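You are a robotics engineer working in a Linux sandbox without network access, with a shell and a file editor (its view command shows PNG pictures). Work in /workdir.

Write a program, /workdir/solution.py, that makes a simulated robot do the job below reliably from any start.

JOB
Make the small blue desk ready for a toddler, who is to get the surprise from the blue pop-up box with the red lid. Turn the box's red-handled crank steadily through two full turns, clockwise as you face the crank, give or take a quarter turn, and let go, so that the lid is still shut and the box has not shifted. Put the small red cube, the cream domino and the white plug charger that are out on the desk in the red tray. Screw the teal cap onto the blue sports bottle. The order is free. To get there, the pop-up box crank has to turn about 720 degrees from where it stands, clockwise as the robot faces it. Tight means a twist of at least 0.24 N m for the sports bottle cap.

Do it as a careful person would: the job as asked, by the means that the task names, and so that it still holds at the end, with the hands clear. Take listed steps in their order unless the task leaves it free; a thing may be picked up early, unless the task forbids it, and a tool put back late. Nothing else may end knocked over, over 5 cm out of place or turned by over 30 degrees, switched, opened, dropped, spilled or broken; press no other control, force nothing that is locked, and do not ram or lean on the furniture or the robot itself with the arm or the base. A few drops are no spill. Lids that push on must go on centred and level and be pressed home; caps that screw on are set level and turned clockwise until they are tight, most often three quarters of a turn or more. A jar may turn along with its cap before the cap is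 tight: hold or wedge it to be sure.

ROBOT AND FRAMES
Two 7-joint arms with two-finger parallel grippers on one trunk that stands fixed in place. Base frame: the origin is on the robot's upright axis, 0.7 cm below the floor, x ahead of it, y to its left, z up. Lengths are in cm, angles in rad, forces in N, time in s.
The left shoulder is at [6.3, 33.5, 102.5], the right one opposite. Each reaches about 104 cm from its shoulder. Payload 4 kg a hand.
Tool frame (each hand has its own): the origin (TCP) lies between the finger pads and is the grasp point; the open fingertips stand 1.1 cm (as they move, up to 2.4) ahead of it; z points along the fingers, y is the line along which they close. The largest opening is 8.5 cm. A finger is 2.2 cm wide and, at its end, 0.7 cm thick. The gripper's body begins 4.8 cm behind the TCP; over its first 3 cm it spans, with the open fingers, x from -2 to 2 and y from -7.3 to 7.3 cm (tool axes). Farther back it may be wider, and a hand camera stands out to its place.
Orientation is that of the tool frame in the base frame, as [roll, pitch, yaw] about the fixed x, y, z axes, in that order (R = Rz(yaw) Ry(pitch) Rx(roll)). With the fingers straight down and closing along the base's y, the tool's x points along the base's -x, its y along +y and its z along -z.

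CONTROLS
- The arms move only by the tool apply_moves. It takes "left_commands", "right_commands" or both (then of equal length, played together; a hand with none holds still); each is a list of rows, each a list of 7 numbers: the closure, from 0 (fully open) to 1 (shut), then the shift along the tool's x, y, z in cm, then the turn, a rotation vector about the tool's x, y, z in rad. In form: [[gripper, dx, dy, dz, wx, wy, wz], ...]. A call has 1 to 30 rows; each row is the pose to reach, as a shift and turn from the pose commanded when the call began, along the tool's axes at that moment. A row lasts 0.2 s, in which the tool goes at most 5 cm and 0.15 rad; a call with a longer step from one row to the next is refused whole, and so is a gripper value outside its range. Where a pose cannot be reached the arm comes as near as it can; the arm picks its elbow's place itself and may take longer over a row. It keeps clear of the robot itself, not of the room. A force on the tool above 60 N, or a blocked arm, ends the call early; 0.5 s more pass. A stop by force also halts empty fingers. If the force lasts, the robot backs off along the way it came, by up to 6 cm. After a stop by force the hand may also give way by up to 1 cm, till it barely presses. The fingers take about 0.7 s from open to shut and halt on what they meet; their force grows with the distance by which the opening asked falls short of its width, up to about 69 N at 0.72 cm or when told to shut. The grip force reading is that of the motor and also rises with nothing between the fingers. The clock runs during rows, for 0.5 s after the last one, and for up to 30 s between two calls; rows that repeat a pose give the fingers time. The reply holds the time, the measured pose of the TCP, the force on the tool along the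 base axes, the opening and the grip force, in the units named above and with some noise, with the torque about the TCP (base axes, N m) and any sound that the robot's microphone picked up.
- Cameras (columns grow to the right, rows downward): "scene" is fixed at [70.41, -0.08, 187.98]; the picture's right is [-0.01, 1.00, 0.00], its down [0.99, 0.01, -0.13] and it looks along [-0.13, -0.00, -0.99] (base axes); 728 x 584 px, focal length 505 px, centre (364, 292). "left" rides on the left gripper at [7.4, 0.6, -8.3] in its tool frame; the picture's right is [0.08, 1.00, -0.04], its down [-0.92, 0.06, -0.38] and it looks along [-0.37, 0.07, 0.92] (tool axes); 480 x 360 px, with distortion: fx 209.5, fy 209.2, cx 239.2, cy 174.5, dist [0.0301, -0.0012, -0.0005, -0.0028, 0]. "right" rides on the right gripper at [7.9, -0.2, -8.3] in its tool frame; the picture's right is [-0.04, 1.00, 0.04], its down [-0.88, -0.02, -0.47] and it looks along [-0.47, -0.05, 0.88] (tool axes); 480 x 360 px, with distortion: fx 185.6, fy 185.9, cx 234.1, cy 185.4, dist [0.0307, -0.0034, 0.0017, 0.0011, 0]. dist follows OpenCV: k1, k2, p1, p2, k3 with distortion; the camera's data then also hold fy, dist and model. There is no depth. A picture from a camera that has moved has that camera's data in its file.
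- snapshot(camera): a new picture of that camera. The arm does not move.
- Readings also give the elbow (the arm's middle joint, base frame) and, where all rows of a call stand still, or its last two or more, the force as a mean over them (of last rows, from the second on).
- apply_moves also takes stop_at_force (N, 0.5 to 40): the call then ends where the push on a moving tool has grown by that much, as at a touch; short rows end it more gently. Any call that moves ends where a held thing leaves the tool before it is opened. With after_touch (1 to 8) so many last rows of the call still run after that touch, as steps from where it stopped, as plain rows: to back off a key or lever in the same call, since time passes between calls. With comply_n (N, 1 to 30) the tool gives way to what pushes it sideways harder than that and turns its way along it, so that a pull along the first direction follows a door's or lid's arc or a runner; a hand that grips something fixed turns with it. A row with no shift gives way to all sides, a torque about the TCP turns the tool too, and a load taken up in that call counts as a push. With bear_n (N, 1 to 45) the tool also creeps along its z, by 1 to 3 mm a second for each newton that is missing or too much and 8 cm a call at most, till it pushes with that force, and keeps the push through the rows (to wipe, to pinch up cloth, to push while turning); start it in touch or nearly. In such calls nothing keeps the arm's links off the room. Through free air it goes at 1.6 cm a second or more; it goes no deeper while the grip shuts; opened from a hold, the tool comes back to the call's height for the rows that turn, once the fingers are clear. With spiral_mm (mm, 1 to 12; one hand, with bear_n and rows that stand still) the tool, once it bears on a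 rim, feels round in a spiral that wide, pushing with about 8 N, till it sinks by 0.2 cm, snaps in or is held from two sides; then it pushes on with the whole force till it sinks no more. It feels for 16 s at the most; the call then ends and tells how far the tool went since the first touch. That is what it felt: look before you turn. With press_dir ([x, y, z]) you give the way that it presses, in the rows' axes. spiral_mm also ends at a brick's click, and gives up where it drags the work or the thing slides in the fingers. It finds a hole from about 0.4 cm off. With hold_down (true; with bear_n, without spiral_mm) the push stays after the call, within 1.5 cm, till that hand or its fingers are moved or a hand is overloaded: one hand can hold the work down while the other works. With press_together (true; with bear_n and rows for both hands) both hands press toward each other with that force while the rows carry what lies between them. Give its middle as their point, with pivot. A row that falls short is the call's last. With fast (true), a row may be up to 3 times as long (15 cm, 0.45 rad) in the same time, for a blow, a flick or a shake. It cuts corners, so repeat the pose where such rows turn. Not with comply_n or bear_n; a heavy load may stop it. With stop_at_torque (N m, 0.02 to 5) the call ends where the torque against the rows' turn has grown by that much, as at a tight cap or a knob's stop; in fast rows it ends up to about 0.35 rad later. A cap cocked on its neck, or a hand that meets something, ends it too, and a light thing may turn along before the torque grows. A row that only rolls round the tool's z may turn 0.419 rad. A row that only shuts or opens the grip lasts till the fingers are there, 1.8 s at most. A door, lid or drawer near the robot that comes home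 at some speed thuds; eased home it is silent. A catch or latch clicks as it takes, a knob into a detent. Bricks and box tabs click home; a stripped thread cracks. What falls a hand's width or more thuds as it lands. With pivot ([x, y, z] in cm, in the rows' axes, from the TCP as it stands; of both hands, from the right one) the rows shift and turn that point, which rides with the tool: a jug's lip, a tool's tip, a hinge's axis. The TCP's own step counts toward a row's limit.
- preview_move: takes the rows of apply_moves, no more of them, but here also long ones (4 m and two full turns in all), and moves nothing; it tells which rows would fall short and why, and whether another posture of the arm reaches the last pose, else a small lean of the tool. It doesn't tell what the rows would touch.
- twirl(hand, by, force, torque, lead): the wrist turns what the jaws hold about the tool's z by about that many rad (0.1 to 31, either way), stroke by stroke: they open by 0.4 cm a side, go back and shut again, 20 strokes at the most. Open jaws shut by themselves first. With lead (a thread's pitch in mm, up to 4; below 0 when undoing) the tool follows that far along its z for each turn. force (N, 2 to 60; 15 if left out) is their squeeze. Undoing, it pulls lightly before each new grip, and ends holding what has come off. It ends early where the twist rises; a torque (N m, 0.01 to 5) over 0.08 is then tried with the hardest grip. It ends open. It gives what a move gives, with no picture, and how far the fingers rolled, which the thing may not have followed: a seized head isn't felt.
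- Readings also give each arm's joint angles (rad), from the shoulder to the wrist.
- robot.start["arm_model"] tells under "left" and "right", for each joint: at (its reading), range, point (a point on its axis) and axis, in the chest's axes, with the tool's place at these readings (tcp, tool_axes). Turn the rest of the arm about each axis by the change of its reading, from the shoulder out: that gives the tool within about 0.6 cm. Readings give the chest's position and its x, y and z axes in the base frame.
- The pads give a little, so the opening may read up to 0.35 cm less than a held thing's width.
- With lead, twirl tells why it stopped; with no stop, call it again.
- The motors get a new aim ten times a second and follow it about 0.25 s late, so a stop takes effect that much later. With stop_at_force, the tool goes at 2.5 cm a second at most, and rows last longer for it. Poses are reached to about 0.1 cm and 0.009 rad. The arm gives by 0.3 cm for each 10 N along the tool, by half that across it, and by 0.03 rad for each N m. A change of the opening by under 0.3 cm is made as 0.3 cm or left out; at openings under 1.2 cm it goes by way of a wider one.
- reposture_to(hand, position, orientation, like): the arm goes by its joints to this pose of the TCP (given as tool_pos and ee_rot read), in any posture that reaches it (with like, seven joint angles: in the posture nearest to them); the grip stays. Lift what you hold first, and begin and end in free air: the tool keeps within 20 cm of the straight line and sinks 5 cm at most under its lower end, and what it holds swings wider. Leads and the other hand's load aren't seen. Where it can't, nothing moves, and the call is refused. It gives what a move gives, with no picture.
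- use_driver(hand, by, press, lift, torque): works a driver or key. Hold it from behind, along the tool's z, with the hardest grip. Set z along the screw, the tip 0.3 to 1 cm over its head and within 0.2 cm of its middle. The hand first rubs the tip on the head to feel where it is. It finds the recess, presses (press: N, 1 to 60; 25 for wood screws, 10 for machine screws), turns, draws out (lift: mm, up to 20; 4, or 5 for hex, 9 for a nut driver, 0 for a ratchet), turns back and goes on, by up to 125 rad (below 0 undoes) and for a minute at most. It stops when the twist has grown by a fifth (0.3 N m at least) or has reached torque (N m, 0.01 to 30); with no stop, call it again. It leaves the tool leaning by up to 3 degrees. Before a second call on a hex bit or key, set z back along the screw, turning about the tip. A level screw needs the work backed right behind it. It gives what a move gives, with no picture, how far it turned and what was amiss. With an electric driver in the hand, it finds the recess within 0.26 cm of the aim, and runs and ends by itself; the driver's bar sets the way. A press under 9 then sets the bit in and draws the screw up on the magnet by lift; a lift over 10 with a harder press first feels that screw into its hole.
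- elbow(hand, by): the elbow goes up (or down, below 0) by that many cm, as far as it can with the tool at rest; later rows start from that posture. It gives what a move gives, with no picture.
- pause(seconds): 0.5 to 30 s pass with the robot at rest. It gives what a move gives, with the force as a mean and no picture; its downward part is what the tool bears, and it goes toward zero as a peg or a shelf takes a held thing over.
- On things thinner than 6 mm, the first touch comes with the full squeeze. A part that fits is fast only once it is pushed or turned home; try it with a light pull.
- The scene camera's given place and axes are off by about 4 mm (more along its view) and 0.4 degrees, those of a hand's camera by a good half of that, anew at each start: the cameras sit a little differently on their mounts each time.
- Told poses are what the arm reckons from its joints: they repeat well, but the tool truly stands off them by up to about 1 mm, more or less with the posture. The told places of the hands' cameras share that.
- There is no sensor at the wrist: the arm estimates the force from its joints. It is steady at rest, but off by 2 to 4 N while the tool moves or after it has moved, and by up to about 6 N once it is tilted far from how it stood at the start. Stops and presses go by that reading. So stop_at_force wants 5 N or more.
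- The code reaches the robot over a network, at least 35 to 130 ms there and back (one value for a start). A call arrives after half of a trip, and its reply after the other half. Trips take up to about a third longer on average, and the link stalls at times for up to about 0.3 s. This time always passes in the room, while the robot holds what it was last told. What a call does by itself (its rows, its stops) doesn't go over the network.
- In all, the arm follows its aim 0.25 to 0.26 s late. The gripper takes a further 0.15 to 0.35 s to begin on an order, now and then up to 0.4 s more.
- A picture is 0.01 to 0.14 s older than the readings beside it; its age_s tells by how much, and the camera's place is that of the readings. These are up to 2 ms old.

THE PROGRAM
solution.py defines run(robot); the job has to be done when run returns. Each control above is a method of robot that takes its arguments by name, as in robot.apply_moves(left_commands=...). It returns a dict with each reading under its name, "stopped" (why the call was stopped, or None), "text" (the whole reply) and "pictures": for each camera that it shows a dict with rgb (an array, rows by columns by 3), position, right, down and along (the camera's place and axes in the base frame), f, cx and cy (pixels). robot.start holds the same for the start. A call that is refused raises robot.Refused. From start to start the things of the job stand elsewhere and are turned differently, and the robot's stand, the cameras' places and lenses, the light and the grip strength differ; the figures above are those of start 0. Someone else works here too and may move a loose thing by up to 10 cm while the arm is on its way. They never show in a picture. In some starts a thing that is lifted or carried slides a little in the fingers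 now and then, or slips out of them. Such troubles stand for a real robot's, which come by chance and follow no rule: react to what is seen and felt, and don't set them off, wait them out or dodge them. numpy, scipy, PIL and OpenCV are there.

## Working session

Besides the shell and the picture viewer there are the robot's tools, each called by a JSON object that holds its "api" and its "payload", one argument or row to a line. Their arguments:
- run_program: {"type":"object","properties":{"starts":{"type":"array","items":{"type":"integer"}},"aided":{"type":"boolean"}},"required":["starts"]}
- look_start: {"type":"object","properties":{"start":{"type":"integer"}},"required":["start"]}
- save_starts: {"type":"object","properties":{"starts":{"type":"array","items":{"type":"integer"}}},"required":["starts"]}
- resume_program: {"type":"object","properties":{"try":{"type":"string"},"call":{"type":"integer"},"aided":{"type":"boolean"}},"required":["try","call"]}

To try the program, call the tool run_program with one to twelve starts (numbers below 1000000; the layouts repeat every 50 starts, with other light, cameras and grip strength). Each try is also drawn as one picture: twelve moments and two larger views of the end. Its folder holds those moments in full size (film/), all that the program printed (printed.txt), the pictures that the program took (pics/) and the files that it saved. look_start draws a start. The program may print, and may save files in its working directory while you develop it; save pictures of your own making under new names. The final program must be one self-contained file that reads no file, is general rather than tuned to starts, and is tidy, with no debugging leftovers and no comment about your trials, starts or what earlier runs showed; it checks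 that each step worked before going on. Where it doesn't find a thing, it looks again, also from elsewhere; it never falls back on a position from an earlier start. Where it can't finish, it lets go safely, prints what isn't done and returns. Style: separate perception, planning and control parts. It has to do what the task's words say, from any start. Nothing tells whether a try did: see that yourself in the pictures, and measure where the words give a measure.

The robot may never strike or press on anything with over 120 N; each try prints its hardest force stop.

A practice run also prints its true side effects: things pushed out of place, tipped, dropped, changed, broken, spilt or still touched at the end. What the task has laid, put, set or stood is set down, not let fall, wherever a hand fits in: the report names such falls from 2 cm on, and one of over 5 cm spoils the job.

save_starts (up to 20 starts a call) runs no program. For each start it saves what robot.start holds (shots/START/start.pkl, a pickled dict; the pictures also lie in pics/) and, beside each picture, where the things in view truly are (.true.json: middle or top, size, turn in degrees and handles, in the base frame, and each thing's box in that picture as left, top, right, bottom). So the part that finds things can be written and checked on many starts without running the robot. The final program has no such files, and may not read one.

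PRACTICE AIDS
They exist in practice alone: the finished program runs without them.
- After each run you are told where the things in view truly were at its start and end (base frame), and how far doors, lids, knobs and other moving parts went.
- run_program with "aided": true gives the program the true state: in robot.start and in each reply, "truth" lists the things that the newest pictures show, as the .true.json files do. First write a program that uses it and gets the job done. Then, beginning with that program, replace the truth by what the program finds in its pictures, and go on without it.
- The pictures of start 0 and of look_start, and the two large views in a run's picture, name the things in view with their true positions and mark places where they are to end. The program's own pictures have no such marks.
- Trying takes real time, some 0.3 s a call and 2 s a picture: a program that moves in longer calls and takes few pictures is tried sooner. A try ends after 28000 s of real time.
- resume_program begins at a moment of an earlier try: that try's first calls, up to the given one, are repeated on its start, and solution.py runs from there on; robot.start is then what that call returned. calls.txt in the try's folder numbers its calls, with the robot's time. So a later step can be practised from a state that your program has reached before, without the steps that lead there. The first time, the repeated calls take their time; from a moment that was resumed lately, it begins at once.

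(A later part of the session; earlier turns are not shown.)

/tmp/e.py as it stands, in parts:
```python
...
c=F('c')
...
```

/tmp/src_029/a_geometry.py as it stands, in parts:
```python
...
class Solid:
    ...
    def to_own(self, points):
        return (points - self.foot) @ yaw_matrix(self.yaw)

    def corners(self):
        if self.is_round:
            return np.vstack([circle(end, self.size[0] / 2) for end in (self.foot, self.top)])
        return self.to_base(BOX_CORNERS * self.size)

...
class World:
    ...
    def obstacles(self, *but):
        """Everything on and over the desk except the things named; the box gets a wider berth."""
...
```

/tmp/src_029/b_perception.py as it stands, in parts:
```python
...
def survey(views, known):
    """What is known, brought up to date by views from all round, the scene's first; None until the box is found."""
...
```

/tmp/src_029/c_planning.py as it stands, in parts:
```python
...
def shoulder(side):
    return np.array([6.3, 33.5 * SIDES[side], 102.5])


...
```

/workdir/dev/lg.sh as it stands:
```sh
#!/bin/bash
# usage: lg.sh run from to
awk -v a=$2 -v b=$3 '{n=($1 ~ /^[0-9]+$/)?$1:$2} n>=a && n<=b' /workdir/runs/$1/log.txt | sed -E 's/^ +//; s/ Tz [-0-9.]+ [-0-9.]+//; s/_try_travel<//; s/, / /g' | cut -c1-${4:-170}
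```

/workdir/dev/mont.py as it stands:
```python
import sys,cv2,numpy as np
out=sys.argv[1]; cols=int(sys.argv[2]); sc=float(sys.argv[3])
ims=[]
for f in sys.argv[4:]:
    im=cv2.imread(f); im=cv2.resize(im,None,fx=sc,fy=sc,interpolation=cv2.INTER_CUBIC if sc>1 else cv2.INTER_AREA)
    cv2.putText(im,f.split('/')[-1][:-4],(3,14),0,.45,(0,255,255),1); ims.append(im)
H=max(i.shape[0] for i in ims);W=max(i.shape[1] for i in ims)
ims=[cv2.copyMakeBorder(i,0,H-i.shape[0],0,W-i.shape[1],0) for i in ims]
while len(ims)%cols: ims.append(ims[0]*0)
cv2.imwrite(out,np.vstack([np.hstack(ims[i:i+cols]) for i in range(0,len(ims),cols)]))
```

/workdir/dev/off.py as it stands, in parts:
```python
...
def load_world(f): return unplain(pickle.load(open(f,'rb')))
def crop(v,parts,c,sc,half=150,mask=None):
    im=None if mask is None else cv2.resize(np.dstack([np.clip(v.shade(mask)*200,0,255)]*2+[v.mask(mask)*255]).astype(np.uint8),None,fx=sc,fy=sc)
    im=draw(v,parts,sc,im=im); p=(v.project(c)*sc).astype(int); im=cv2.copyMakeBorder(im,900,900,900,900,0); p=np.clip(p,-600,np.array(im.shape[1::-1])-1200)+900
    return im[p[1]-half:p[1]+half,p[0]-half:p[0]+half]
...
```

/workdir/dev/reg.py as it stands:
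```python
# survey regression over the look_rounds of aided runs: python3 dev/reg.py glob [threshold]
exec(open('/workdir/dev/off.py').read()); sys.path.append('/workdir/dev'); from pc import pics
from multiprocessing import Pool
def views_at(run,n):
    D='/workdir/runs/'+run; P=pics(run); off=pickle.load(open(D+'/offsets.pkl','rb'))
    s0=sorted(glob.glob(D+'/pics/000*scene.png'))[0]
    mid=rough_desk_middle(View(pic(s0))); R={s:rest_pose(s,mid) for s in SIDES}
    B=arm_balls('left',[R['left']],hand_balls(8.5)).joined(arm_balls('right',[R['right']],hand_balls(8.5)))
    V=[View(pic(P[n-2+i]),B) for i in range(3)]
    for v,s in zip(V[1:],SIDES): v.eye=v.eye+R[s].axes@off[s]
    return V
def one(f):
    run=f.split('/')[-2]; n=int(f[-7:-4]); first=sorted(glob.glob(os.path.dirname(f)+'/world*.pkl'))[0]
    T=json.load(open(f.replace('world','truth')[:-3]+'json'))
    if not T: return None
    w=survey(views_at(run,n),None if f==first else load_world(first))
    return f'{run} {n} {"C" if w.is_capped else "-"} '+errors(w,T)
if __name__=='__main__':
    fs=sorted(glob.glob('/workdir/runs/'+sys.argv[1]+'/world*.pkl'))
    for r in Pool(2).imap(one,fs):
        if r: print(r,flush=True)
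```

```bash
cd /workdir && sed -n 400,470p src/c_planning.py; sed -n 95,447p src/a_geometry.py
```

```text
def set_down_poses(world, item, grasp, spots, count):
    """Up to count clear poses that set the gripped item on one of the spots, with their costs."""
    obstacles = world.obstacles(item.name)
    hand = hand_balls(release_opening(grasp.width))
    options = []
    for cost, spot in spots:
        if len(options) >= count and cost > options[count - 1][0]:
            break
        pose = moved_with(grasp.pose, item.whole, spot)
        effort = max(strain(grasp.side, pose), strain(grasp.side, pose.raised(5)))
        if np.isfinite(effort):
            gap = clearance(grasp.side, [pose.raised(z) for z in (0, 2.5, 5)], hand, obstacles)
            if gap > 0.15:
                options.append((cost + effort + 2.5 * max(0, 0.9 - gap), (pose, spot)))
                options.sort(key=lambda each: each[0])
    return options[:count]


def carry_height(world, item, grasp, goal):
    """How high over the desk the gripped item has to go on its way to goal; infinite if there is no way."""
    hand = loaded_hand(grasp.width, grasp.pose, item.whole)
    ways = routes(grasp.side, grasp.pose.raised(CARRY_HEIGHT), goal.raised(CARRY_HEIGHT), hand,
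                  world.obstacles(item.name) + [world.desk], world.desk, is_low=True)
    return next((max(pose.p[2] for pose in way) - grasp.pose.p[2] for way in ways), np.inf)


def useful_grasps(world, item, grasps, spots):
    """Those grasps of the item after which it can be carried to one of the spots, best first."""
    options = []
    for cost, grasp in grasps[:60]:
        if len(options) < 8:
            options += [(cost + more, (grasp, pose))
                        for more, (pose, _) in set_down_poses(world, item.turned(grasp.skew), grasp, spots, 1)]
    carried = ((cost + 0.1 * carry_height(world, item.turned(grasp.skew), grasp, pose), grasp)
               for cost, (grasp, pose) in by_cost(options))
    return cheapest_first(islice((each for each in carried if np.isfinite(each[0])), 3))


# --- The cap and the bottle --------------------------------------------------

def side_grip(centre, azimuth, tilt=SIDE_GRIP_TILT):
    return Pose(centre, hand_axes(azimuth, tilt))


def backed_off(pose, by):
    """The pose drawn back on the level, against the way that the fingers point."""
    return pose.shifted(-by * heading(pose.azimuth))


def cap_grasps(world, side):
    """Grasps of the cap's wall that keep the fingers off its spout, with their costs."""
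    cap, hand = world.cap, hand_balls(FULL_OPENING)
    obstacles = world.obstacles("cap", "bottle")
    options = []
    for swing, tilt in product(np.arange(-100, 101, 10) * DEG, CAP_GRIP_TILTS):
        azimuth = outward(side, cap.foot) + swing
        height = 0.35 + tip_lead(cap.width) * np.cos(tilt) + FINGER_HALF_WIDTH * np.sin(tilt)
        pose = backed_off(side_grip(cap.foot + UP * height, azimuth, tilt), 0.3)
        above = backed_off(pose, 3.5).raised(6.5)
        effort = max(strain(side, pose), strain(side, above))
        if not np.isfinite(effort):
            continue
        way = [above] + interpolate([above, pose], 1.5, 1.0)
        gap = clearance(side, way, hand, obstacles)
        spout_gap = min(clearance(side, way, hand, [cap.spout]),
                        clearance(side, [pose], hand_balls(cap.width), [cap.spout]))
        if gap > 0.5 and spout_gap > 0:
            cost = effort + max(0, 2 - gap) + 3 * max(0, 0.9 - spout_gap) + 2 * abs(tilt - 52 * DEG)
            options.append((cost, Grasp(side, pose, above, FULL_OPENING, cap.width)))

    @property
    def tilt(self):
        return float(np.arccos(np.clip(-self.axes[2, 2], -1, 1)))


def hand_axes(azimuth, tilt, lean=0.0):
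    """Fingers tilted from straight down toward azimuth, the camera on that side."""
    return (yaw_matrix(azimuth) @ turn_about((1, 0, 0), lean)
            @ turn_about((0, 1, 0), -tilt) @ np.diag([1.0, -1.0, -1.0]))


def interpolate(poses, step, turn):
    """The way along poses in bounded steps, without its first pose."""
    way = []
    for a, b in zip(poses, poses[1:]):
        shift, spin = b.p - a.p, a.turn_to(b)
        count = int(np.ceil(max(np.linalg.norm(shift) / step, np.linalg.norm(spin) / turn, 1)))
        shares = np.arange(1, count + 1)[:, None] / count
        turns = Rotation.from_rotvec(shares * spin).as_matrix()
        way += [Pose(a.p + share * shift, a.axes @ t) for share, t in zip(shares, turns)]
    return way


class Balls(NamedTuple):
    """A body as a set of spheres."""
    centres: np.ndarray
    radii: np.ndarray

    def distance(self, points):
        return (cdist(points, self.centres) - self.radii).min(axis=1)

    def joined(self, other):
        return Balls(np.vstack([self.centres, other.centres]), np.r_[self.radii, other.radii])


BOX_CORNERS = np.array(list(product((-0.5, 0.5), (-0.5, 0.5), (0.0, 1.0))))


@dataclass(eq=False)
class Solid:
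    """An upright block or cylinder; foot is the middle of its underside."""
    foot: np.ndarray
    size: tuple
    yaw: float = 0.0
    is_round: bool = False

    @property
    def top(self):
        return self.foot + UP * self.size[2]

    @property
    def middle(self):
        return self.foot + UP * self.size[2] / 2

    def to_base(self, points):
        return np.asarray(points, float) @ yaw_matrix(self.yaw).T + self.foot

    def to_own(self, points):
        return (points - self.foot) @ yaw_matrix(self.yaw)

    def corners(self):
        if self.is_round:
            return np.vstack([circle(end, self.size[0] / 2) for end in (self.foot, self.top)])
        return self.to_base(BOX_CORNERS * self.size)

    def rounded_corners(self, radius):
        """The corners of a block whose edges are rounded."""
        bulges = np.array([way / np.linalg.norm(way) for way in product((0, 1), repeat=3) if any(way)])
        signs = np.array(list(product((-1, 1), repeat=3)))[:, None]
        own = signs * (np.array(self.size) / 2 + radius * (bulges - 1))
        return self.to_base(own.reshape(-1, 3) + UP * self.size[2] / 2)

    def grown(self, by):
        return Solid(self.foot - UP * by, tuple(np.add(self.size, 2 * by)), self.yaw, self.is_round)

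    def flat_distance(self, points):
        """Signed distance to the outline as seen from above."""
        own = self.to_own(points)[..., :2]
        if self.is_round:
            return np.linalg.norm(own, axis=-1) - self.size[0] / 2
        out = np.abs(own) - np.array(self.size[:2]) / 2
        return np.linalg.norm(np.maximum(out, 0), axis=-1) + np.minimum(out.max(axis=-1), 0)

    def distance(self, points):
        side = self.flat_distance(points)
        high = np.abs(points[..., 2] - self.middle[2]) - self.size[2] / 2
        outside = np.hypot(np.maximum(side, 0), np.maximum(high, 0))
        return outside + np.minimum(np.maximum(side, high), 0)

    def hides(self, points, eye):
        """Which of the points lie behind this solid as seen from eye."""
        block = replace(self, yaw=bearing(eye - self.foot)) if self.is_round else self
        start = block.to_own(points) - UP * self.size[2] / 2
        way = block.to_own(eye) - UP * self.size[2] / 2 - start + 1e-9
        a, b = ((side * np.array(self.size) - start) / way for side in (-0.5, 0.5))
        enter, leave = np.minimum(a, b).max(axis=-1), np.maximum(a, b).min(axis=-1)
        return np.maximum(enter, 0) < np.minimum(leave, 1)

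    def skin(self):
        """Points spread over the surface."""
        if self.is_round:
            return self.corners()[::2]
        steps = np.linspace(-0.5, 0.5, 5)
        return self.to_base(np.array(list(product(steps, steps, (0.0, 1.0)))) * self.size)


@dataclass(eq=False)
class Item:
    """A small thing for the tray; a plug's pins stand out along its body's x."""
    name: str
    body: Solid
    pins: float = 0.0

    @property
    def whole(self):
        length, width, height = self.body.size
        return Solid(self.body.to_base((self.pins / 2, 0, 0)),
                     (length + self.pins, width, height), self.body.yaw)

    def aligned_with(self, other):
        """The same item, with its yaw counted as near to the other's as its shape allows."""
        folds = 1 if self.pins else 4 if self.name == "cube" else 2
        between = self.body.yaw - other.body.yaw
        return self.turned(wrap(folds * between) / folds - between)

    def shares_place_with(self, other):
        return apart(self.body.foot, other.body.foot) < 1.8

    def turned(self, angle):
        return replace(self, body=replace(self.body, yaw=self.body.yaw + angle))

    def lying_as(self, whole):
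        return replace(self, body=Solid(whole.to_base((-self.pins / 2, 0, 0)), self.body.size, whole.yaw))


@dataclass(eq=False)
class Tray:
    outer: Solid
    WALL = 0.45
    FLOOR = 0.4

    @property
    def inner(self):
        length, width, height = self.outer.size
        return Solid(self.outer.foot + UP * self.FLOOR,
                     (length - 2 * self.WALL, width - 2 * self.WALL, height - self.FLOOR),
                     self.outer.yaw)

    def solids(self):
        length, width, height = self.outer.size
        walls = []
        for side in (-0.5, 0.5):
            walls += [((side * (length - self.WALL), 0, 0), (self.WALL, width, height)),
                      ((0, side * (width - self.WALL), 0), (length, self.WALL, height))]
        return [Solid(self.outer.to_base(at), size, self.outer.yaw) for at, size in walls]

    def holds(self, item):
        return self.inner.flat_distance(item.body.foot) < -0.5


@dataclass(eq=False)
class PopUpBox:
    """A cubic toy whose x runs along the crank's shaft, away from the crank.

    Its parts are given as shares of its edge. The crank's angle counts
    clockwise from upright, as one faces the crank.
    """
    lid_top: np.ndarray
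    edge: float
    yaw: float
    crank: float = 0.0
    HEIGHT, LID_WIDTH, LID_THICKNESS = 1.04, 1.03, 0.03
    SHAFT_HEIGHT, THROW = 0.54, 0.27
    HANDLE_OUT, HANDLE_LENGTH, HANDLE_RADIUS = 0.25, 0.23, 0.06

    @property
    def body(self):
        width, height = self.LID_WIDTH * self.edge, self.HEIGHT * self.edge
        return Solid(self.lid_top - UP * height, (width, width, height), self.yaw)

    def part(self, foot, size):
        return Solid(self.body.to_base(np.multiply(foot, self.edge)),
                     tuple(np.multiply(size, self.edge)), self.yaw)

    @property
    def lid(self):
        return self.part((0, 0, self.HEIGHT - self.LID_THICKNESS),
                         (self.LID_WIDTH, self.LID_WIDTH, self.LID_THICKNESS))

    @property
    def latch(self):
        return self.part((0, 0.57, 0.99), (0.23, 0.14, 0.06))

    @property
    def hub(self):
        """The middle of the circle on which the handle's middle runs."""
        return self.part((-0.5 - self.HANDLE_OUT, 0, self.SHAFT_HEIGHT), (0, 0, 0)).foot

    @property
    def handle(self):
        return self.hub + turn_about(heading(self.yaw), self.crank) @ UP * self.THROW * self.edge

    def handle_corners(self):
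        half = heading(self.yaw) * self.HANDLE_LENGTH * self.edge / 2
        return np.vstack([circle(self.handle + end, self.HANDLE_RADIUS * self.edge,
                                 heading(self.yaw + np.pi / 2), UP, 20) for end in (half, -half)])

    def solids(self):
        size = tuple(np.multiply((0.38, 0.13, 0.13), self.edge))
        foot = self.handle + (heading(self.yaw) * 0.07 - UP * 0.065) * self.edge
        return [self.body, self.latch, Solid(foot, size, self.yaw)]


@dataclass(eq=False)
class Bottle:
    """An upright bottle; its parts are given as shares of its height."""
    mouth: np.ndarray
    height: float
    NECK_WIDTH, BODY_WIDTH, BOOT_WIDTH = 0.208, 0.28, 0.31
    BOOT_TOP, BODY_TOP, NECK_FOOT = 0.32, 0.84, 0.9

    @property
    def foot(self):
        return self.mouth - UP * self.height

    def part(self, width, low, high):
        return Solid(self.foot + UP * low * self.height,
                     tuple(np.multiply((width, width, high - low), self.height)), is_round=True)

    @property
    def neck(self):
        return self.part(self.NECK_WIDTH, self.NECK_FOOT, 1.0)

    @property
    def body(self):
        return self.part(self.BODY_WIDTH, self.BOOT_TOP, self.BODY_TOP)

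    def solids(self):
        return [self.part(self.BOOT_WIDTH, 0.0, self.BOOT_TOP),
                self.part(self.BODY_WIDTH, self.BOOT_TOP, self.NECK_FOOT), self.neck]

    def standing_at(self, place):
        return Bottle(at_height(place, self.mouth[2]), self.height)


@dataclass(eq=False)
class Cap:
    """A round cap whose spout points along its x; parts as shares of its width."""
    foot: np.ndarray
    width: float
    yaw: float
    WALL_HEIGHT, FULL_HEIGHT, SPOUT_REACH, SPOUT_WIDTH = 0.42, 0.815, 0.59, 0.25
    SEAT_DEPTH = 0.245
    WIDTH_PER_BOTTLE = 0.2555

    @property
    def wall(self):
        return Solid(self.foot, tuple(np.multiply((1, 1, self.WALL_HEIGHT), self.width)),
                     self.yaw, True)

    @property
    def spout(self):
        length = self.SPOUT_REACH + 0.2
        foot = np.multiply((self.SPOUT_REACH - length / 2, 0, self.WALL_HEIGHT), self.width)
        size = np.multiply((length, self.SPOUT_WIDTH, self.FULL_HEIGHT - self.WALL_HEIGHT), self.width)
        return Solid(self.wall.to_base(foot), tuple(size), self.yaw)

    def spout_corners(self):
        """The spout is a bar that slants up from the middle of the cap."""
        side_view = ((-0.17, 0.56), (-0.12, 0.43), (0.05, 0.43), (self.SPOUT_REACH, 0.63), (0.52, self.FULL_HEIGHT))
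        own = [(x, y * self.SPOUT_WIDTH, z) for x, z in side_view for y in (-0.5, 0.5)]
        return self.wall.to_base(np.multiply(own, self.width))

    def solids(self):
        """The room that the cap takes whichever way its spout points."""
        size = np.multiply((2 * self.SPOUT_REACH, 2 * self.SPOUT_REACH, self.FULL_HEIGHT), self.width)
        return [Solid(self.foot, tuple(size), is_round=True)]

    @classmethod
    def fitting(cls, bottle):
        return cls(bottle.mouth, cls.WIDTH_PER_BOTTLE * bottle.height, 0.0).seated_on(bottle)

    def seated_on(self, bottle):
        return replace(self, foot=bottle.mouth - UP * self.SEAT_DEPTH * self.width)


@dataclass(eq=False)
class World:
    """The desk, with each thing where it was last known to be; one that was never found is None or left out.

    The missing things are those that have to be found, or found again, before a hand goes for them.
    """
    desk: Solid
    box: PopUpBox
    tray: Optional[Tray] = None
    bottle: Optional[Bottle] = None
    cap: Optional[Cap] = None
    items: dict = field(default_factory=dict)
    clutter: list = field(default_factory=list)
    missing: frozenset = LOOSE_THINGS

    @property
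    def level(self):
        return self.desk.top[2]

    @property
    def is_capped(self):
        return self.cap is not None and self.cap.foot[2] > self.level + 10

    def enter(self, name, thing):
        """Note where a thing was seen, if it was."""
        if thing is not None:
            self.missing -= {name}
            if name in ITEM_NAMES:
                self.items[name] = thing
            else:
                setattr(self, name, thing)

    def raise_level(self, by):
        """Correct the desk's height, and with it that of the small things on it."""
        self.desk = replace(self.desk, size=tuple(self.desk.size + UP * by))
        for solid in [item.body for item in self.items.values()] + [self.tray.outer]:
            solid.foot = solid.foot + UP * by
        if self.bottle is not None:
            self.bottle.height -= by

    def stand_bottle(self, bottle):
        self.bottle = bottle
        if self.is_capped:
            self.cap = self.cap.seated_on(bottle)

    def outline(self):
        """Points round the edge of the desk's top."""
        return Solid(self.desk.top, (*self.desk.size[:2], 0), self.desk.yaw).skin()

    def room(self):
        """The wall behind the desk and the screen that hangs out from it."""
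        depth, width, height = self.desk.size
        wall = self.desk.to_base((depth / 2 + 12, 0, 0))
        screen = self.desk.to_base((0.42 * depth + 10, 0, height + 0.93 * depth))
        return [Solid(foot, (20, 3 * width, 200), self.desk.yaw) for foot in (wall, screen)]

    def obstacles(self, *but):
        """Everything on and over the desk except the things named; the box gets a wider berth."""
        solids = self.room() + self.clutter
        for name in ("box", "tray", "bottle", "cap"):
            thing = getattr(self, name)
            if thing is not None and name not in but:
                solids += [each.grown(0.6 * (name == "box")) for each in thing.solids()]
        return solids + [item.whole for name, item in self.items.items() if name not in but]
```

```bash
cd /workdir && cat > /tmp/b1.py <<'E'
exec(open('/workdir/dev/reg.py').read().split("def one")[0])
run='029_start25'; F=sorted(glob.glob(f'runs/{run}/world*.pkl')); w=load_world(F[0]); V=views_at(run,int(F[0][-7:-4])); survey(V,None)
print('desk',w.desk); print(w.clutter); print(w.items['domino']); 
d=w.items['domino'].body
print('own',w.desk.to_own(d.foot),[w.desk.to_own(c.foot) for c in w.clutter], w.desk.to_own(shoulder('left')), w.desk.to_own(shoulder('right')))
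for o in w.obstacles(): print(o)
ims=[crop(v,[d.corners()]+[c.corners() for c in w.clutter],w.clutter[0].middle*.5+d.foot*.5,s,240) for v,s in zip(V,(3,4,5))]
cv2.imwrite('v/b1.png',np.hstack(ims))
E
python3 /tmp/b1.py
```

```text
desk Solid(foot=array([ 61.89, -41.26,   0.  ]), size=(np.float64(50.60530539694408), np.float64(80.13140839546182), np.float64(76.09820360442718)), yaw=np.float64(-0.7734924567395495), is_round=False)
[Solid(foot=array([ 86.01, -31.55,  76.1 ]), size=(19.73287582397461, 14.237646102905273, np.float64(4.437585989703915)), yaw=0.8389463434356715, is_round=False), Solid(foot=array([ 92.11, -37.51,  76.1 ]), size=(4, np.float64(20.308488408612817), np.float64(19.498483894153562)), yaw=np.float64(-0.7734924567395495), is_round=False)]
Item(name='domino', body=Solid(foot=array([100.46, -29.3 ,  76.1 ]), size=(np.float64(4.999815961061869), np.float64(2.4999079805309345), np.float64(0.8333026601769784)), yaw=np.float64(2.661928821159625), is_round=False), pins=0.0)
own [19.24 35.51 76.1 ] [array([10.47, 23.8 , 76.1 ]), array([19. , 23.8, 76.1])] [-92.    14.66 102.5 ] [-45.19 -33.28 102.5 ]
Solid(foot=array([ 88.58, -67.32,   0.  ]), size=(20, np.float64(240.39422518638546), 200), yaw=np.float64(-0.7734924567395495), is_round=False)
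Solid(foot=array([ 84.25, -63.1 , 123.16]), size=(20, np.float64(240.39422518638546), 200), yaw=np.float64(-0.7734924567395495), is_round=False)
Solid(foot=array([ 86.01, -31.55,  76.1 ]), size=(19.73287582397461, 14.237646102905273, np.float64(4.437585989703915)), yaw=0.8389463434356715, is_round=False)
Solid(foot=array([ 92.11, -37.51,  76.1 ]), size=(4, np.float64(20.308488408612817), np.float64(19.498483894153562)), yaw=np.float64(-0.7734924567395495), is_round=False)
Solid(foot=array([ 47.56, -36.94,  75.5 ]), size=(np.float64(15.050647179984946), np.float64(15.050647179984946), np.float64(15.185119482703245)), yaw=np.float64(-0.7734924567395495), is_round=False)
Solid(foot=array([ 52.92, -31.45,  88.81]), size=(np.float64(4.2928629625209105), np.float64(3.082612238056206), np.float64(2.0068338163098027)), yaw=np.float64(-0.7734924567395495), is_round=False)
Solid(foot=array([ 40.91, -30.67,  85.51]), size=(np.float64(6.309947503295417), np.float64(2.9481399353379056), np.float64(2.9481399353379056)), yaw=np.float64(-0.7734924567395495), is_round=False)
Solid(foot=array([ 71.88, -25.31,  76.1 ]), size=(np.float64(0.45), np.float64(11.123889121507485), np.float64(2.6203394490803933)), yaw=np.float64(2.3322295564832647), is_round=False)
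Solid(foot=array([ 69.09, -14.65,  76.1 ]), size=(np.float64(19.72245977824685), np.float64(0.45), np.float64(2.6203394490803933)), yaw=np.float64(2.3322295564832647), is_round=False)
Solid(foot=array([ 58.58, -11.36,  76.1 ]), size=(np.float64(0.45), np.float64(11.123889121507485), np.float64(2.6203394490803933)), yaw=np.float64(2.3322295564832647), is_round=False)
Solid(foot=array([ 61.37, -22.02,  76.1 ]), size=(np.float64(19.72245977824685), np.float64(0.45), np.float64(2.6203394490803933)), yaw=np.float64(2.3322295564832647), is_round=False)
Solid(foot=array([ 60.6 , -65.45,  76.1 ]), size=(np.float64(7.9958136622744584), np.float64(7.9958136622744584), np.float64(8.253743135251055)), yaw=0.0, is_round=True)
Solid(foot=array([ 60.6 , -65.45,  84.35]), size=(np.float64(7.222025243344674), np.float64(7.222025243344674), np.float64(14.959909432642538)), yaw=0.0, is_round=True)
Solid(foot=array([ 60.6 , -65.45,  99.31]), size=(np.float64(5.364933037913185), np.float64(5.364933037913185), np.float64(2.579294729765954)), yaw=0.0, is_round=True)
Solid(foot=array([ 30.56, -49.5 ,  76.07]), size=(np.float64(7.950428997839559), np.float64(7.950428997839559), np.float64(5.491186129863763)), yaw=0.0, is_round=True)
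Solid(foot=array([78.98, -9.56, 76.1 ]), size=(np.float64(6.5556565730527385), np.float64(3.8233999104517085), np.float64(2.548933273634472)), yaw=np.float64(3.6290565347516757), is_round=False)
Solid(foot=array([100.46, -29.3 ,  76.1 ]), size=(np.float64(4.999815961061869), np.float64(2.4999079805309345), np.float64(0.8333026601769784)), yaw=np.float64(2.661928821159625), is_round=False)
Solid(foot=array([ 55.64, -21.01,  76.1 ]), size=(np.float64(3.1416746391149117), np.float64(3.1416746391149117), np.float64(3.1416746391149117)), yaw=np.float64(2.236288966226602), is_round=False)
```

View /workdir/v/b1.png

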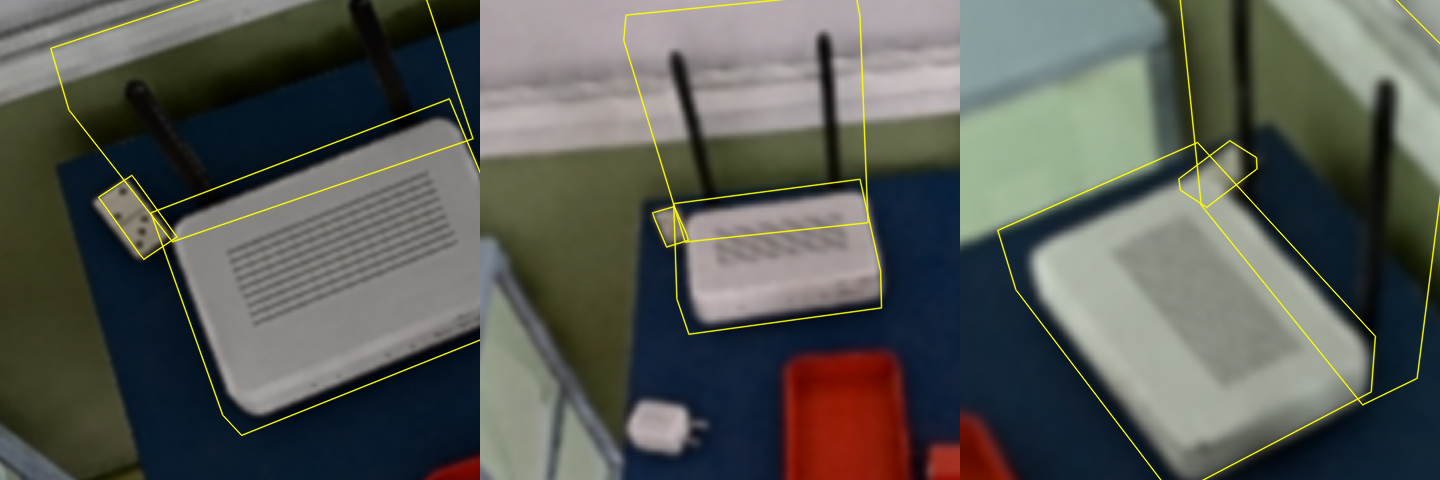

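```bash
cd /workdir && dev/lg.sh 029_start20 140 200 170; dev/lg.sh 029_start21 136 157 170; cat dev/vw.py dev/pc.py
```

```text
140 snap right view<_pick_cap<_holding_cap<__enter__
141 R move<settle<_pick_cap t 266.7 [57.16 -43.17 77.16] F [1.4 1.7 -2.0] w 8.52 0.0  
142 R feel<_pick_cap t 270.2 [57.64 -39.73 70.64] F [0.7 3.6 -0.4] w 8.52 0.0  
143 R grip<_pick_cap<_holding_cap t 272.3 [57.63 -39.72 70.63] F [0.0 4.5 -1.5] w 6.24 83.1  
# 143 _pick_cap (no truth)
144 R move<_holding_cap<__enter__<enter_context t 273.7 [57.64 -39.67 74.57] F [-2.2 3.9 -1.3] w 6.24 83.5  
146 R move<travel<_holding_cap t 277.6 [70.13 -20.91 95.92] F [0.7 2.2 -3.7] w 6.24 83.7 J 0.0 0.5 0.0 1.7 -1.3 0.4 1.6 E 138 
148 R move<travel<_aim_cap t 279.2 [70.6 -20.89 96.11] F [1.6 1.2 -2.6] w 6.24 83.6 J 0.0 0.6 0.0 1.7 -1.2 0.4 1.6 E 138 
149 snap right view<_aim_cap<_set_cap
151 R move<travel<_aim_cap t 280.7 [74.76 -27.69 96.04] F [-0.2 0.6 -4.0] w 6.24 83.3 J -0.1 0.6 0.1 1.6 -1.1 0.6 1.6 E 136 
152 snap right view<_aim_cap<_set_cap
!! 152 _aim_cap the neck and the cap aren't both to be seen
153 R move<carrying<__exit__<_holding_cap t 281.8 [74.73 -27.71 98.07] F [-0.1 0.9 -3.0] w 6.24 83.8  
155 R move<travel<carrying t 285.3 [57.67 -39.69 72.51] F [-1.9 4.1 -0.9] w 6.24 83.4 J -0.5 1.1 0.0 1.4 -0.8 1.2 2.5 E 119 
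156 R feel<_lower_load<carrying t 286.7 [57.77 -39.62 70.64] F [-1.4 4.0 0.5] w 6.24 84.2  
157 R open_to<_lower_load<carrying<__exit__ t 288.1 [57.74 -39.64 70.63] F [-0.7 3.7 -0.4] w 7.77 0.1  
158 L pressing_down<__exit__<_holding_bottle<__exi t 289.2 [83.97 -17.31 80.67] F [-2.2 1.3 2.4] w 6.63 84.7  
159 L open_to<_holding_bottle<__exit__<__exit__ t 290.4 [83.95 -17.29 80.54] F [-2.1 2.9 0.6] w 8.49 0.1  
160 L move<_holding_bottle<__exit__<__exit__ t 292.8 [79.1 -9.68 80.67] F [-2.9 0.6 0.7] w 8.49 0.0  
162 L move<rest<_holding_bottle t 296.5 [62.0 20.73 110.23] F [-0.5 1.9 0.4] w 8.49 0.0 J -0.4 0.6 -0.1 1.9 1.4 -1.3 -0.6 E 137 
163 L _try_reposture<reposture<rest<_holding_bottl t 304.4 [37.97 24.02 117.06] F [-1.8 1.7 0.0] w 8.49 0.1 J -0.2 -0.5 0.0 2.2 -0.8 0.9 1.1 E 139 
!! 163 attempt the neck and the cap aren't both to be seen
164 R move<rest<stand_back t 305.8 [57.26 -43.94 74.81] F [1.3 2.2 -1.8] w 7.77 0.0  
166 R move<rest<stand_back t 309.7 [55.1 -19.32 118.34] F [-0.3 3.6 -0.1] w 7.77 0.1 J -0.2 0.4 -0.0 1.2 -0.8 1.6 1.7 E 141 
167 R _try_reposture<reposture<rest<stand_back t 312.7 [38.02 -35.88 116.95] F [-1.0 2.8 -3.1] w 7.77 0.0 J -0.9 -0.4 0.0 2.1 -0.9 1.2 1.5 E 141 
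168 R open_to<rest<stand_back t 313.8 [38.02 -35.87 116.98] F [-1.1 2.9 -3.1] w 8.52 0.0  
169 snap scene view<look_round<stand_back
170 snap left view<look_round<stand_back
171 snap right view<look_round<stand_back
# 171 look_round 5.0s ['charger' 'domino' 'cube'] tray True bottle True cap True capped False missing 0
172 L _try_reposture<reposture<travel<reach_round_ t 327.7 [62.02 20.73 110.27] F [-1.1 1.5 1.4] w 8.49 0.1 J -0.4 0.6 -0.0 1.9 1.4 -1.4 -0.6 E 137 
174 L move<travel<reach_round_bottle t 331.3 [78.71 -9.57 80.32] F [-1.6 2.3 0.5] w 8.49 0.0 J 0.2 1.4 -0.2 1.2 0.9 -1.0 -0.3 E 108 
175 snap left view<reach_round_bottle<reach_round_bottle<_
176 L move<reach_round_bottle<reach_round_bottle<_ t 333.0 [80.48 -11.89 80.41] F [-1.3 1.6 2.1] w 8.49 0.1  
177 snap left view<reach_round_bottle<reach_round_bottle<_
178 L move<reach_round_bottle<reach_round_bottle<_ t 335.8 [83.83 -17.39 80.37] F [-1.9 1.3 1.4] w 8.49 0.1  
# 178 reach_round az -57 tilt 86 1 
179 L grip<_holding_bottle<__enter__<enter_context t 337.6 [83.84 -17.37 80.4] F [-1.4 1.5 1.0] w 6.6 84.3  
180 L pressing_down<__enter__<_holding_bottle<__en t 339.8 [84.02 -17.54 80.41] F [-4.6 2.7 12.5] w 6.6 84.5  
181 R _try_reposture<reposture<travel<_pick_cap t 343.2 [62.07 -19.22 118.19] F [0.5 2.0 0.3] w 8.52 0.1 J -0.2 0.5 -0.0 1.1 -0.8 1.5 1.5 E 139 
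183 R move<travel<_pick_cap t 346.7 [56.39 -42.7 77.22] F [0.4 3.3 -0.3] w 8.52 0.0 J -0.6 1.0 -0.0 1.5 -0.8 1.1 2.5 E 124 
184 snap right view<_pick_cap<_holding_cap<__enter__
185 R move<settle<_pick_cap t 347.6 [56.56 -42.9 77.14] F [0.6 2.5 -0.6] w 8.52 0.0  
186 R move<settle<_pick_cap t 348.4 [56.7 -42.97 77.17] F [1.1 2.8 -2.1] w 8.52 0.1  
187 R feel<_pick_cap t 352.0 [57.57 -39.55 70.63] F [-1.2 4.1 -2.0] w 8.52 0.0  
188 R grip<_pick_cap<_holding_cap t 354.1 [57.62 -39.61 70.71] F [-0.6 5.2 0.9] w 6.27 83.7  
# 188 _pick_cap (no truth)
189 R move<_holding_cap<__enter__<enter_context t 355.6 [57.62 -39.59 74.72] F [1.6 4.8 -3.2] w 6.27 83.7  
191 R move<travel<_holding_cap t 357.5 [58.95 -36.56 82.94] F [0.3 3.1 -1.8] w 0.0 23.5 J -0.5 0.8 -0.1 1.8 -1.1 0.9 2.4 E 131 STOP in row 4 (right hand): the held thing 
192 L pressing_down<__exit__<_holding_bottle<__exi t 358.5 [83.86 -17.41 80.41] F [-0.3 1.3 3.2] w 6.6 84.3  
193 L open_to<_holding_bottle<__exit__<__exit__ t 359.9 [83.87 -17.39 80.19] F [-0.4 0.9 1.4] w 8.52 0.1  
194 L move<_holding_bottle<__exit__<__exit__ t 363.2 [78.95 -9.8 80.17] F [-2.1 1.7 2.2] w 8.52 0.1  
196 L move<rest<_holding_bottle t 367.4 [61.99 20.61 110.39] F [-2.1 1.3 0.7] w 8.52 0.1 J -0.4 0.6 -0.1 1.9 1.4 -1.3 -0.6 E 137 
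197 L _try_reposture<reposture<rest<_holding_bottl t 375.4 [38.0 24.09 116.96] F [-3.1 0.9 0.1] w 8.52 0.1 J -0.2 -0.5 0.0 2.2 -0.8 0.9 1.2 E 139 
!! 197 attempt the right hand lost what it held
199 R move<rest<stand_back t 378.5 [62.02 -19.28 118.28] F [-0.3 2.0 -4.1] w 0.0 69.0 J -0.1 0.3 -0.0 1.3 -0.7 1.2 1.3 E 142 
200 R _try_reposture<reposture<rest<stand_back t 381.4 [38.06 -35.94 117.02] F [1.7 0.2 -3.3] w 0.0 69.6 J -0.9 -0.4 0.0 2.1 -0.9 1.2 1.5 E 141 
136 R grip<_pick_cap<_holding_cap t 236.4 [58.82 -37.58 72.19] F [-0.8 0.5 -1.6] w 6.19 41.2  
# 136 _pick_cap (no truth)
137 R move<_holding_cap<__enter__<enter_context t 237.7 [58.78 -37.61 76.2] F [-1.4 0.0 -0.7] w 6.19 41.4  
139 R move<travel<_holding_cap t 241.1 [72.09 -21.62 97.58] F [-0.7 0.2 0.4] w 6.19 41.3 J -0.0 0.6 0.1 1.6 -1.1 0.7 1.6 E 136 
141 R move<travel<_aim_cap t 242.8 [72.51 -22.0 97.65] F [-1.7 -1.0 0.1] w 6.19 41.2 J -0.0 0.6 0.1 1.5 -1.1 0.7 1.6 E 136 
142 snap right view<_aim_cap<_set_cap
144 R move<travel<_aim_cap t 244.3 [78.0 -28.04 97.72] F [-2.0 0.7 -0.5] w 6.19 41.4 J -0.1 0.8 0.1 1.3 -1.0 0.9 1.5 E 133 
145 snap right view<_aim_cap<_set_cap
!! 145 _aim_cap the neck and the cap aren't both to be seen
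146 R move<carrying<__exit__<_holding_cap t 245.4 [77.97 -27.96 99.73] F [-1.4 1.3 0.1] w 6.19 41.6  
148 R move<travel<carrying t 248.8 [58.81 -37.61 74.08] F [-2.0 -1.2 -1.3] w 6.19 41.1 J -0.5 1.1 0.0 1.3 -0.8 1.2 2.5 E 120 
149 R feel<_lower_load<carrying t 250.2 [58.79 -37.54 72.23] F [-1.6 1.4 0.5] w 6.19 40.8  
150 R open_to<_lower_load<carrying<__exit__ t 251.3 [58.86 -37.58 72.26] F [-1.6 1.1 0.3] w 7.72 0.0  
151 L pressing_down<__exit__<_holding_bottle<__exi t 252.2 [85.06 -15.99 82.74] F [1.3 0.4 2.6] w 6.71 41.4  
152 L open_to<_holding_bottle<__exit__<__exit__ t 253.4 [84.95 -15.92 82.42] F [-0.1 1.0 0.8] w 8.51 0.0  
153 L move<_holding_bottle<__exit__<__exit__ t 255.9 [79.98 -8.47 82.56] F [-0.5 -2.4 -0.1] w 8.51 0.0  
155 L move<rest<_holding_bottle t 259.3 [61.89 21.47 111.78] F [-0.3 -0.2 -1.1] w 8.51 0.1 J -0.4 0.5 -0.1 1.9 1.4 -1.3 -0.7 E 138 
156 L _try_reposture<reposture<rest<_holding_bottl t 266.9 [38.01 22.9 117.02] F [0.1 1.6 0.3] w 8.51 0.1 J -0.2 -0.5 0.0 2.2 -0.8 0.9 1.1 E 139 
!! 156 attempt the neck and the cap aren't both to be seen
157 R move<rest<stand_back t 268.6 [58.71 -41.77 76.58] F [-1.2 0.6 -0.6] w 7.72 0.0  
# view of a hand camera at a logged call, with the own hand blanked out
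exec(open('/workdir/dev/reg.py').read().split("def one")[0])
import re
def hand_view(run,n,w):
    D='/workdir/runs/'+run; f=pics(run)[n]; side='left' if 'left' in f else 'right'; off=pickle.load(open(D+'/offsets.pkl','rb'))
    p=pic(f); v=View(p)
    # tool pose from the camera's pose at the first survey
    first=int(sorted(glob.glob(D+'/world*.pkl'))[0][-7:-4]); v0=View(pic(pics(run)[first-(side=='left')]))
    mid=rough_desk_middle(View(pic(sorted(glob.glob(D+'/pics/000*scene.png'))[0]))); R=rest_pose(side,mid)
    axes=v.axes.T@v0.axes@R.axes; pose=Pose(v.eye-axes@R.to_tool(v0.eye),axes)
    op=[float(re.search(r' w ([\d.-]+)',l).group(1)) for l in open(D+'/log.txt') if re.match(r'\s+\d+ '+side[0].upper()+' ',l) and int(l.split()[0])<n][-1]
    h=hand_balls(op); v=View(p,Balls(pose.to_base(h.centres),h.radii)); v.eye=v.eye+axes@off[side]; v.desk_outline=w.outline(); v.pose=pose
    return v
import sys,glob,re
def pics(run):
    calls=[int(l.split()[0]) for l in open(f'/workdir/runs/{run}/log.txt') if re.match(r'\s+\d+ snap',l)]
    fs=[f for f in sorted(glob.glob(f'/workdir/runs/{run}/pics/*.png'),key=lambda f:int(f.split('/')[-1].split('_')[0])) if not f.split('/')[-1].startswith('000')]
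    return dict(zip(calls,fs))
if __name__=='__main__':
    p=pics(sys.argv[1]); print(*[p[int(c)] for c in sys.argv[2:]])
```

```bash
cd /workdir && grep -n "view<_aim_cap" runs/029_start2[01]/log.txt | awk '{print $1,$2}' | tr '\n' ' '; python3 dev/mont.py v/b2.png 3 1 $(python3 dev/pc.py 029_start20 140 149 152) $(python3 dev/pc.py 029_start21 $(grep "view<_aim_cap" runs/029_start21/log.txt | awk '{print $1}')); sed -n 470,640p src/c_planning.py
```

```text
runs/029_start20/log.txt:168: 149 runs/029_start20/log.txt:170: 152 runs/029_start20/log.txt:241: 226 runs/029_start20/log.txt:243: 229 runs/029_start21/log.txt:159: 142 runs/029_start21/log.txt:161: 145 runs/029_start21/log.txt:200: 186 runs/029_start21/log.txt:202: 189 runs/029_start21/log.txt:241: 230 runs/029_start21/log.txt:244: 234             options.append((cost, Grasp(side, pose, above, FULL_OPENING, cap.width)))
    return by_cost(options)


def neck_views(over):
    """Two poses from which the hand sees the neck past the cap that it holds over it."""
    across, back = 4 * over.axes[:, 1], 6 + 9 * over.tilt
    return [backed_off(over, back).shifted(side * across).raised(0.5) for side in (-1, 1)]


def setting_way(over, bottle):
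    """The poses through which the cap goes down onto the neck and makes its first turn."""
    return [over, over.raised(-3), over.raised(-3).swung(bottle.mouth, -FIRST_TURN)]


def capping_poses(side, grip, cap, bottle, obstacles):
    """Poses, with their costs, that hold the cap as gripped 1 cm over the mouth with room for a first turn."""
    options = []
    for swing in np.arange(-30, 71, 10) * DEG:
        turn = outward(side, bottle.mouth) + swing - grip.azimuth
        over = grip.swung(cap.foot, turn).shifted(bottle.mouth + UP - cap.foot)
        way = neck_views(over) + setting_way(over, bottle)
        effort = max(strain(side, pose) for pose in way)
        if np.isfinite(effort):
            gap = clearance(side, way, hand_balls(FULL_OPENING), obstacles)
            if gap > 0.8:
                options.append((effort + max(0, 2.5 - gap) + 0.2 * abs(swing - FIRST_TURN), over))
    return by_cost(options)


def helix(pose, radius, depth):
    """Poses that circle about pose while they sink by depth, a fifth of a cm a lap."""
    return [pose.shifted(radius * heading(2 * np.pi * sunk / 0.2) - UP * sunk)
            for sunk in np.arange(0, depth, 0.2 / 8)] + [pose.raised(-depth)]


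def stroke_azimuths(side, centre, obstacles):
    """The longest clockwise run of azimuths at which a side grip of centre is possible."""
    best, run = [], []
    for swing in np.arange(70, -51, -10) * DEG:
        azimuth = outward(side, centre) + swing
        way_in = [backed_off(side_grip(centre, azimuth), by) for by in (0, 8)]
        if (max(strain(side, pose) for pose in way_in) < 1.5
                and clearance(side, way_in, hand_balls(FULL_OPENING), obstacles) > 1.2):
            run = run + [azimuth]
            best = max(best, run, key=len)
        else:
            run = []
    return best


def bottle_holds(world, side, bottle):
    """Poses at which side holds the bottle, each with the other hand's strokes and a cost."""
    obstacles = world.obstacles("cap", "bottle")
    hand, seated = hand_balls(FULL_OPENING), world.cap.seated_on(bottle)
    options = []
    for swing, tilt, share in product(np.array([0, -12, 12, -24]) * DEG,
                                      (76 * DEG, 86 * DEG), (0.5, 0.6, 0.72)):
        centre = bottle.foot + UP * share * bottle.height
        pose = side_grip(centre, outward(side, centre) + swing * SIDES[side], tilt)
        way = [backed_off(pose, by) for by in (0, 3, 6, 9)]
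        effort = max(strain(side, way[0]), strain(side, way[-1]))
        if effort > 1.3:
            continue
        gap = clearance(side, way, hand, obstacles + [world.desk])
        if gap < 1.5:
            continue
        strokes = stroke_azimuths(other_side(side), seated.wall.middle,
                                  obstacles + [arm_balls(side, [pose], hand)])
        if len(strokes) >= 3:
            cost = effort + 0.5 * max(0, 3 - gap) + 0.4 * max(0, 5 - len(strokes))
            spare = max(0, len(strokes) - 5) // 2
            options.append((cost, (pose, strokes[spare:spare + 5])))
    return by_cost(options)


def bottle_tracks(world, goal=None):
    """Clear tracks over the desk from the bottle's place to goal, or to all free places, with their lengths."""
    radius = Bottle.BOOT_WIDTH * world.bottle.height / 2
    obstacles = world.obstacles("bottle", "cap") if world.is_capped else world.obstacles("bottle")

    def gaps(points):
        return np.min([each.distance(points + UP * 0.5) for each in obstacles], axis=0) - radius

    grid = level_grid(world.desk.grown(-radius - 1.5), world.level, 3.5).reshape(-1, 3)
    ends = [world.bottle.foot] if goal is None else [world.bottle.foot, at_height(goal, world.level)]
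    places = np.vstack(ends + [grid[gaps(grid) > 2]])
    lengths = cdist(places, places)
    first, second = np.nonzero(np.triu(lengths < 25))
    along = gaps(np.linspace(places[first], places[second], 14))
    is_clear = along.min(axis=0) > np.minimum(1.5, np.minimum(along[0], along[-1]) - 0.1)
    legs = np.zeros_like(lengths)
    legs[first, second] = is_clear * (lengths[first, second] + 2)
    totals, before = dijkstra(legs, directed=False, indices=0, return_predecessors=True)
    options = []
    for index in range(len(places)) if goal is None else [1]:
        track = [index]
        while before[track[0]] >= 0:
            track.insert(0, before[track[0]])
        options.append((totals[index], places[track]))
    return by_cost(options)


def bottle_carries(world, track):
    """Hands with the side grips that take the bottle by its top along a track, best first."""
    obstacles, hand = world.obstacles("bottle", "cap"), hand_balls(FULL_OPENING)
    top = world.cap.wall.middle if world.is_capped else world.bottle.mouth - UP
    options = []
    for side, swing in product(SIDES, np.arange(-30, 31, 10) * DEG):
        poses = [side_grip(at_height(place, top[2]), outward(side, top) + swing) for place in track]
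        way = [backed_off(poses[0], 9), *poses, backed_off(poses[-1], 9)]
        effort = max(strain(side, pose) for pose in way)
        if np.isfinite(effort) and clearance(side, interpolate(way, 3.0, 1.0), hand, obstacles) > 1.5:
            options.append((effort + 0.3 * abs(swing), (side, poses)))
    return cheapest_first(options)


class CappingPlan(NamedTuple):
    """Side takes the cap with grasp, brings it over the mouth and turns it; the other hand holds the bottle.

    The bottle is held first, unless the hand that holds it would be in the way of fetching the cap.
    """
    side: str
    place: np.ndarray
    hold: Pose
    strokes: list
    grasp: Optional[Grasp] = None
    over: Optional[Pose] = None
    is_cap_first: bool = False


def has_cap_route(world, plan):
    """Whether the gripped cap can be brought to the bottle past the arm that holds it."""
    hand = loaded_hand(plan.grasp.width, plan.grasp.pose, world.cap.solids()[0])
    obstacles = world.obstacles("cap") + [world.desk]
    if not plan.is_cap_first:
        obstacles.append(arm_balls(other_side(plan.side), [plan.hold], hand_balls(FULL_OPENING)))
    start, goal = plan.grasp.pose.raised(CAP_LIFT), neck_views(plan.over)[0]
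    return any(routes(plan.side, start, goal, hand, obstacles, world.desk, is_low=True))


def capping_plans(world, side, grasps):
    """Ways, with their costs, in which side caps the bottle where it stands; grasps is None for a cap that is set."""
    place, holds = world.bottle.foot, bottle_holds(world, other_side(side), world.bottle)[:4]
    if grasps is None or not holds:
        return [(cost, CappingPlan(side, place, *hold)) for cost, hold in holds]
    hand, obstacles, options = hand_balls(FULL_OPENING), world.obstacles("cap", "bottle"), []

    def is_clear(grasp, others):
        return clearance(side, [grasp.pose, grasp.above], hand, others) > 1.5

    grasps = [each for each in grasps if world.is_capped or is_clear(each[1], world.bottle.solids())]
    for (cost, (hold, strokes)), tilt in product(holds, CAP_GRIP_TILTS):
        way_in = [backed_off(hold, by) for by in (0, 3, 6, 9)]
        holder = arm_balls(other_side(side), way_in[::3], hand)
        passes_cap = world.is_capped or clearance(other_side(side), way_in, hand, world.cap.solids()) > 1.5
        alike = [each for each in grasps if np.isclose(each[1].pose.tilt, tilt)]
        beside = list(islice((each for each in alike if passes_cap and is_clear(each[1], [holder])), 1))
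        for more, grasp in beside if beside or world.is_capped else alike[:1]:
            for last, over in capping_poses(side, grasp.pose, world.cap, world.bottle, obstacles + [holder])[:1]:
                plan = CappingPlan(side, place, hold, strokes, grasp, over, is_cap_first=not beside)
                options.append((cost + more + last + 4 * plan.is_cap_first, plan))
    return list(islice((each for each in by_cost(options)[:6] if has_cap_route(world, each[1])), 2))


def plan_capping(world, is_engaged):
    """Plans for capping the bottle, best first; a bottle on which the cap lies loose stays where it is."""
    grasps = {side: None if is_engaged else cap_grasps(world, side) for side in SIDES}
    least = {side: 0 if is_engaged else min((cost for cost, _ in grasps[side]), default=np.inf) for side in SIDES}
    tracks = bottle_tracks(world)[:1 if world.is_capped and not is_engaged else None]
    options, best = [], np.inf
```

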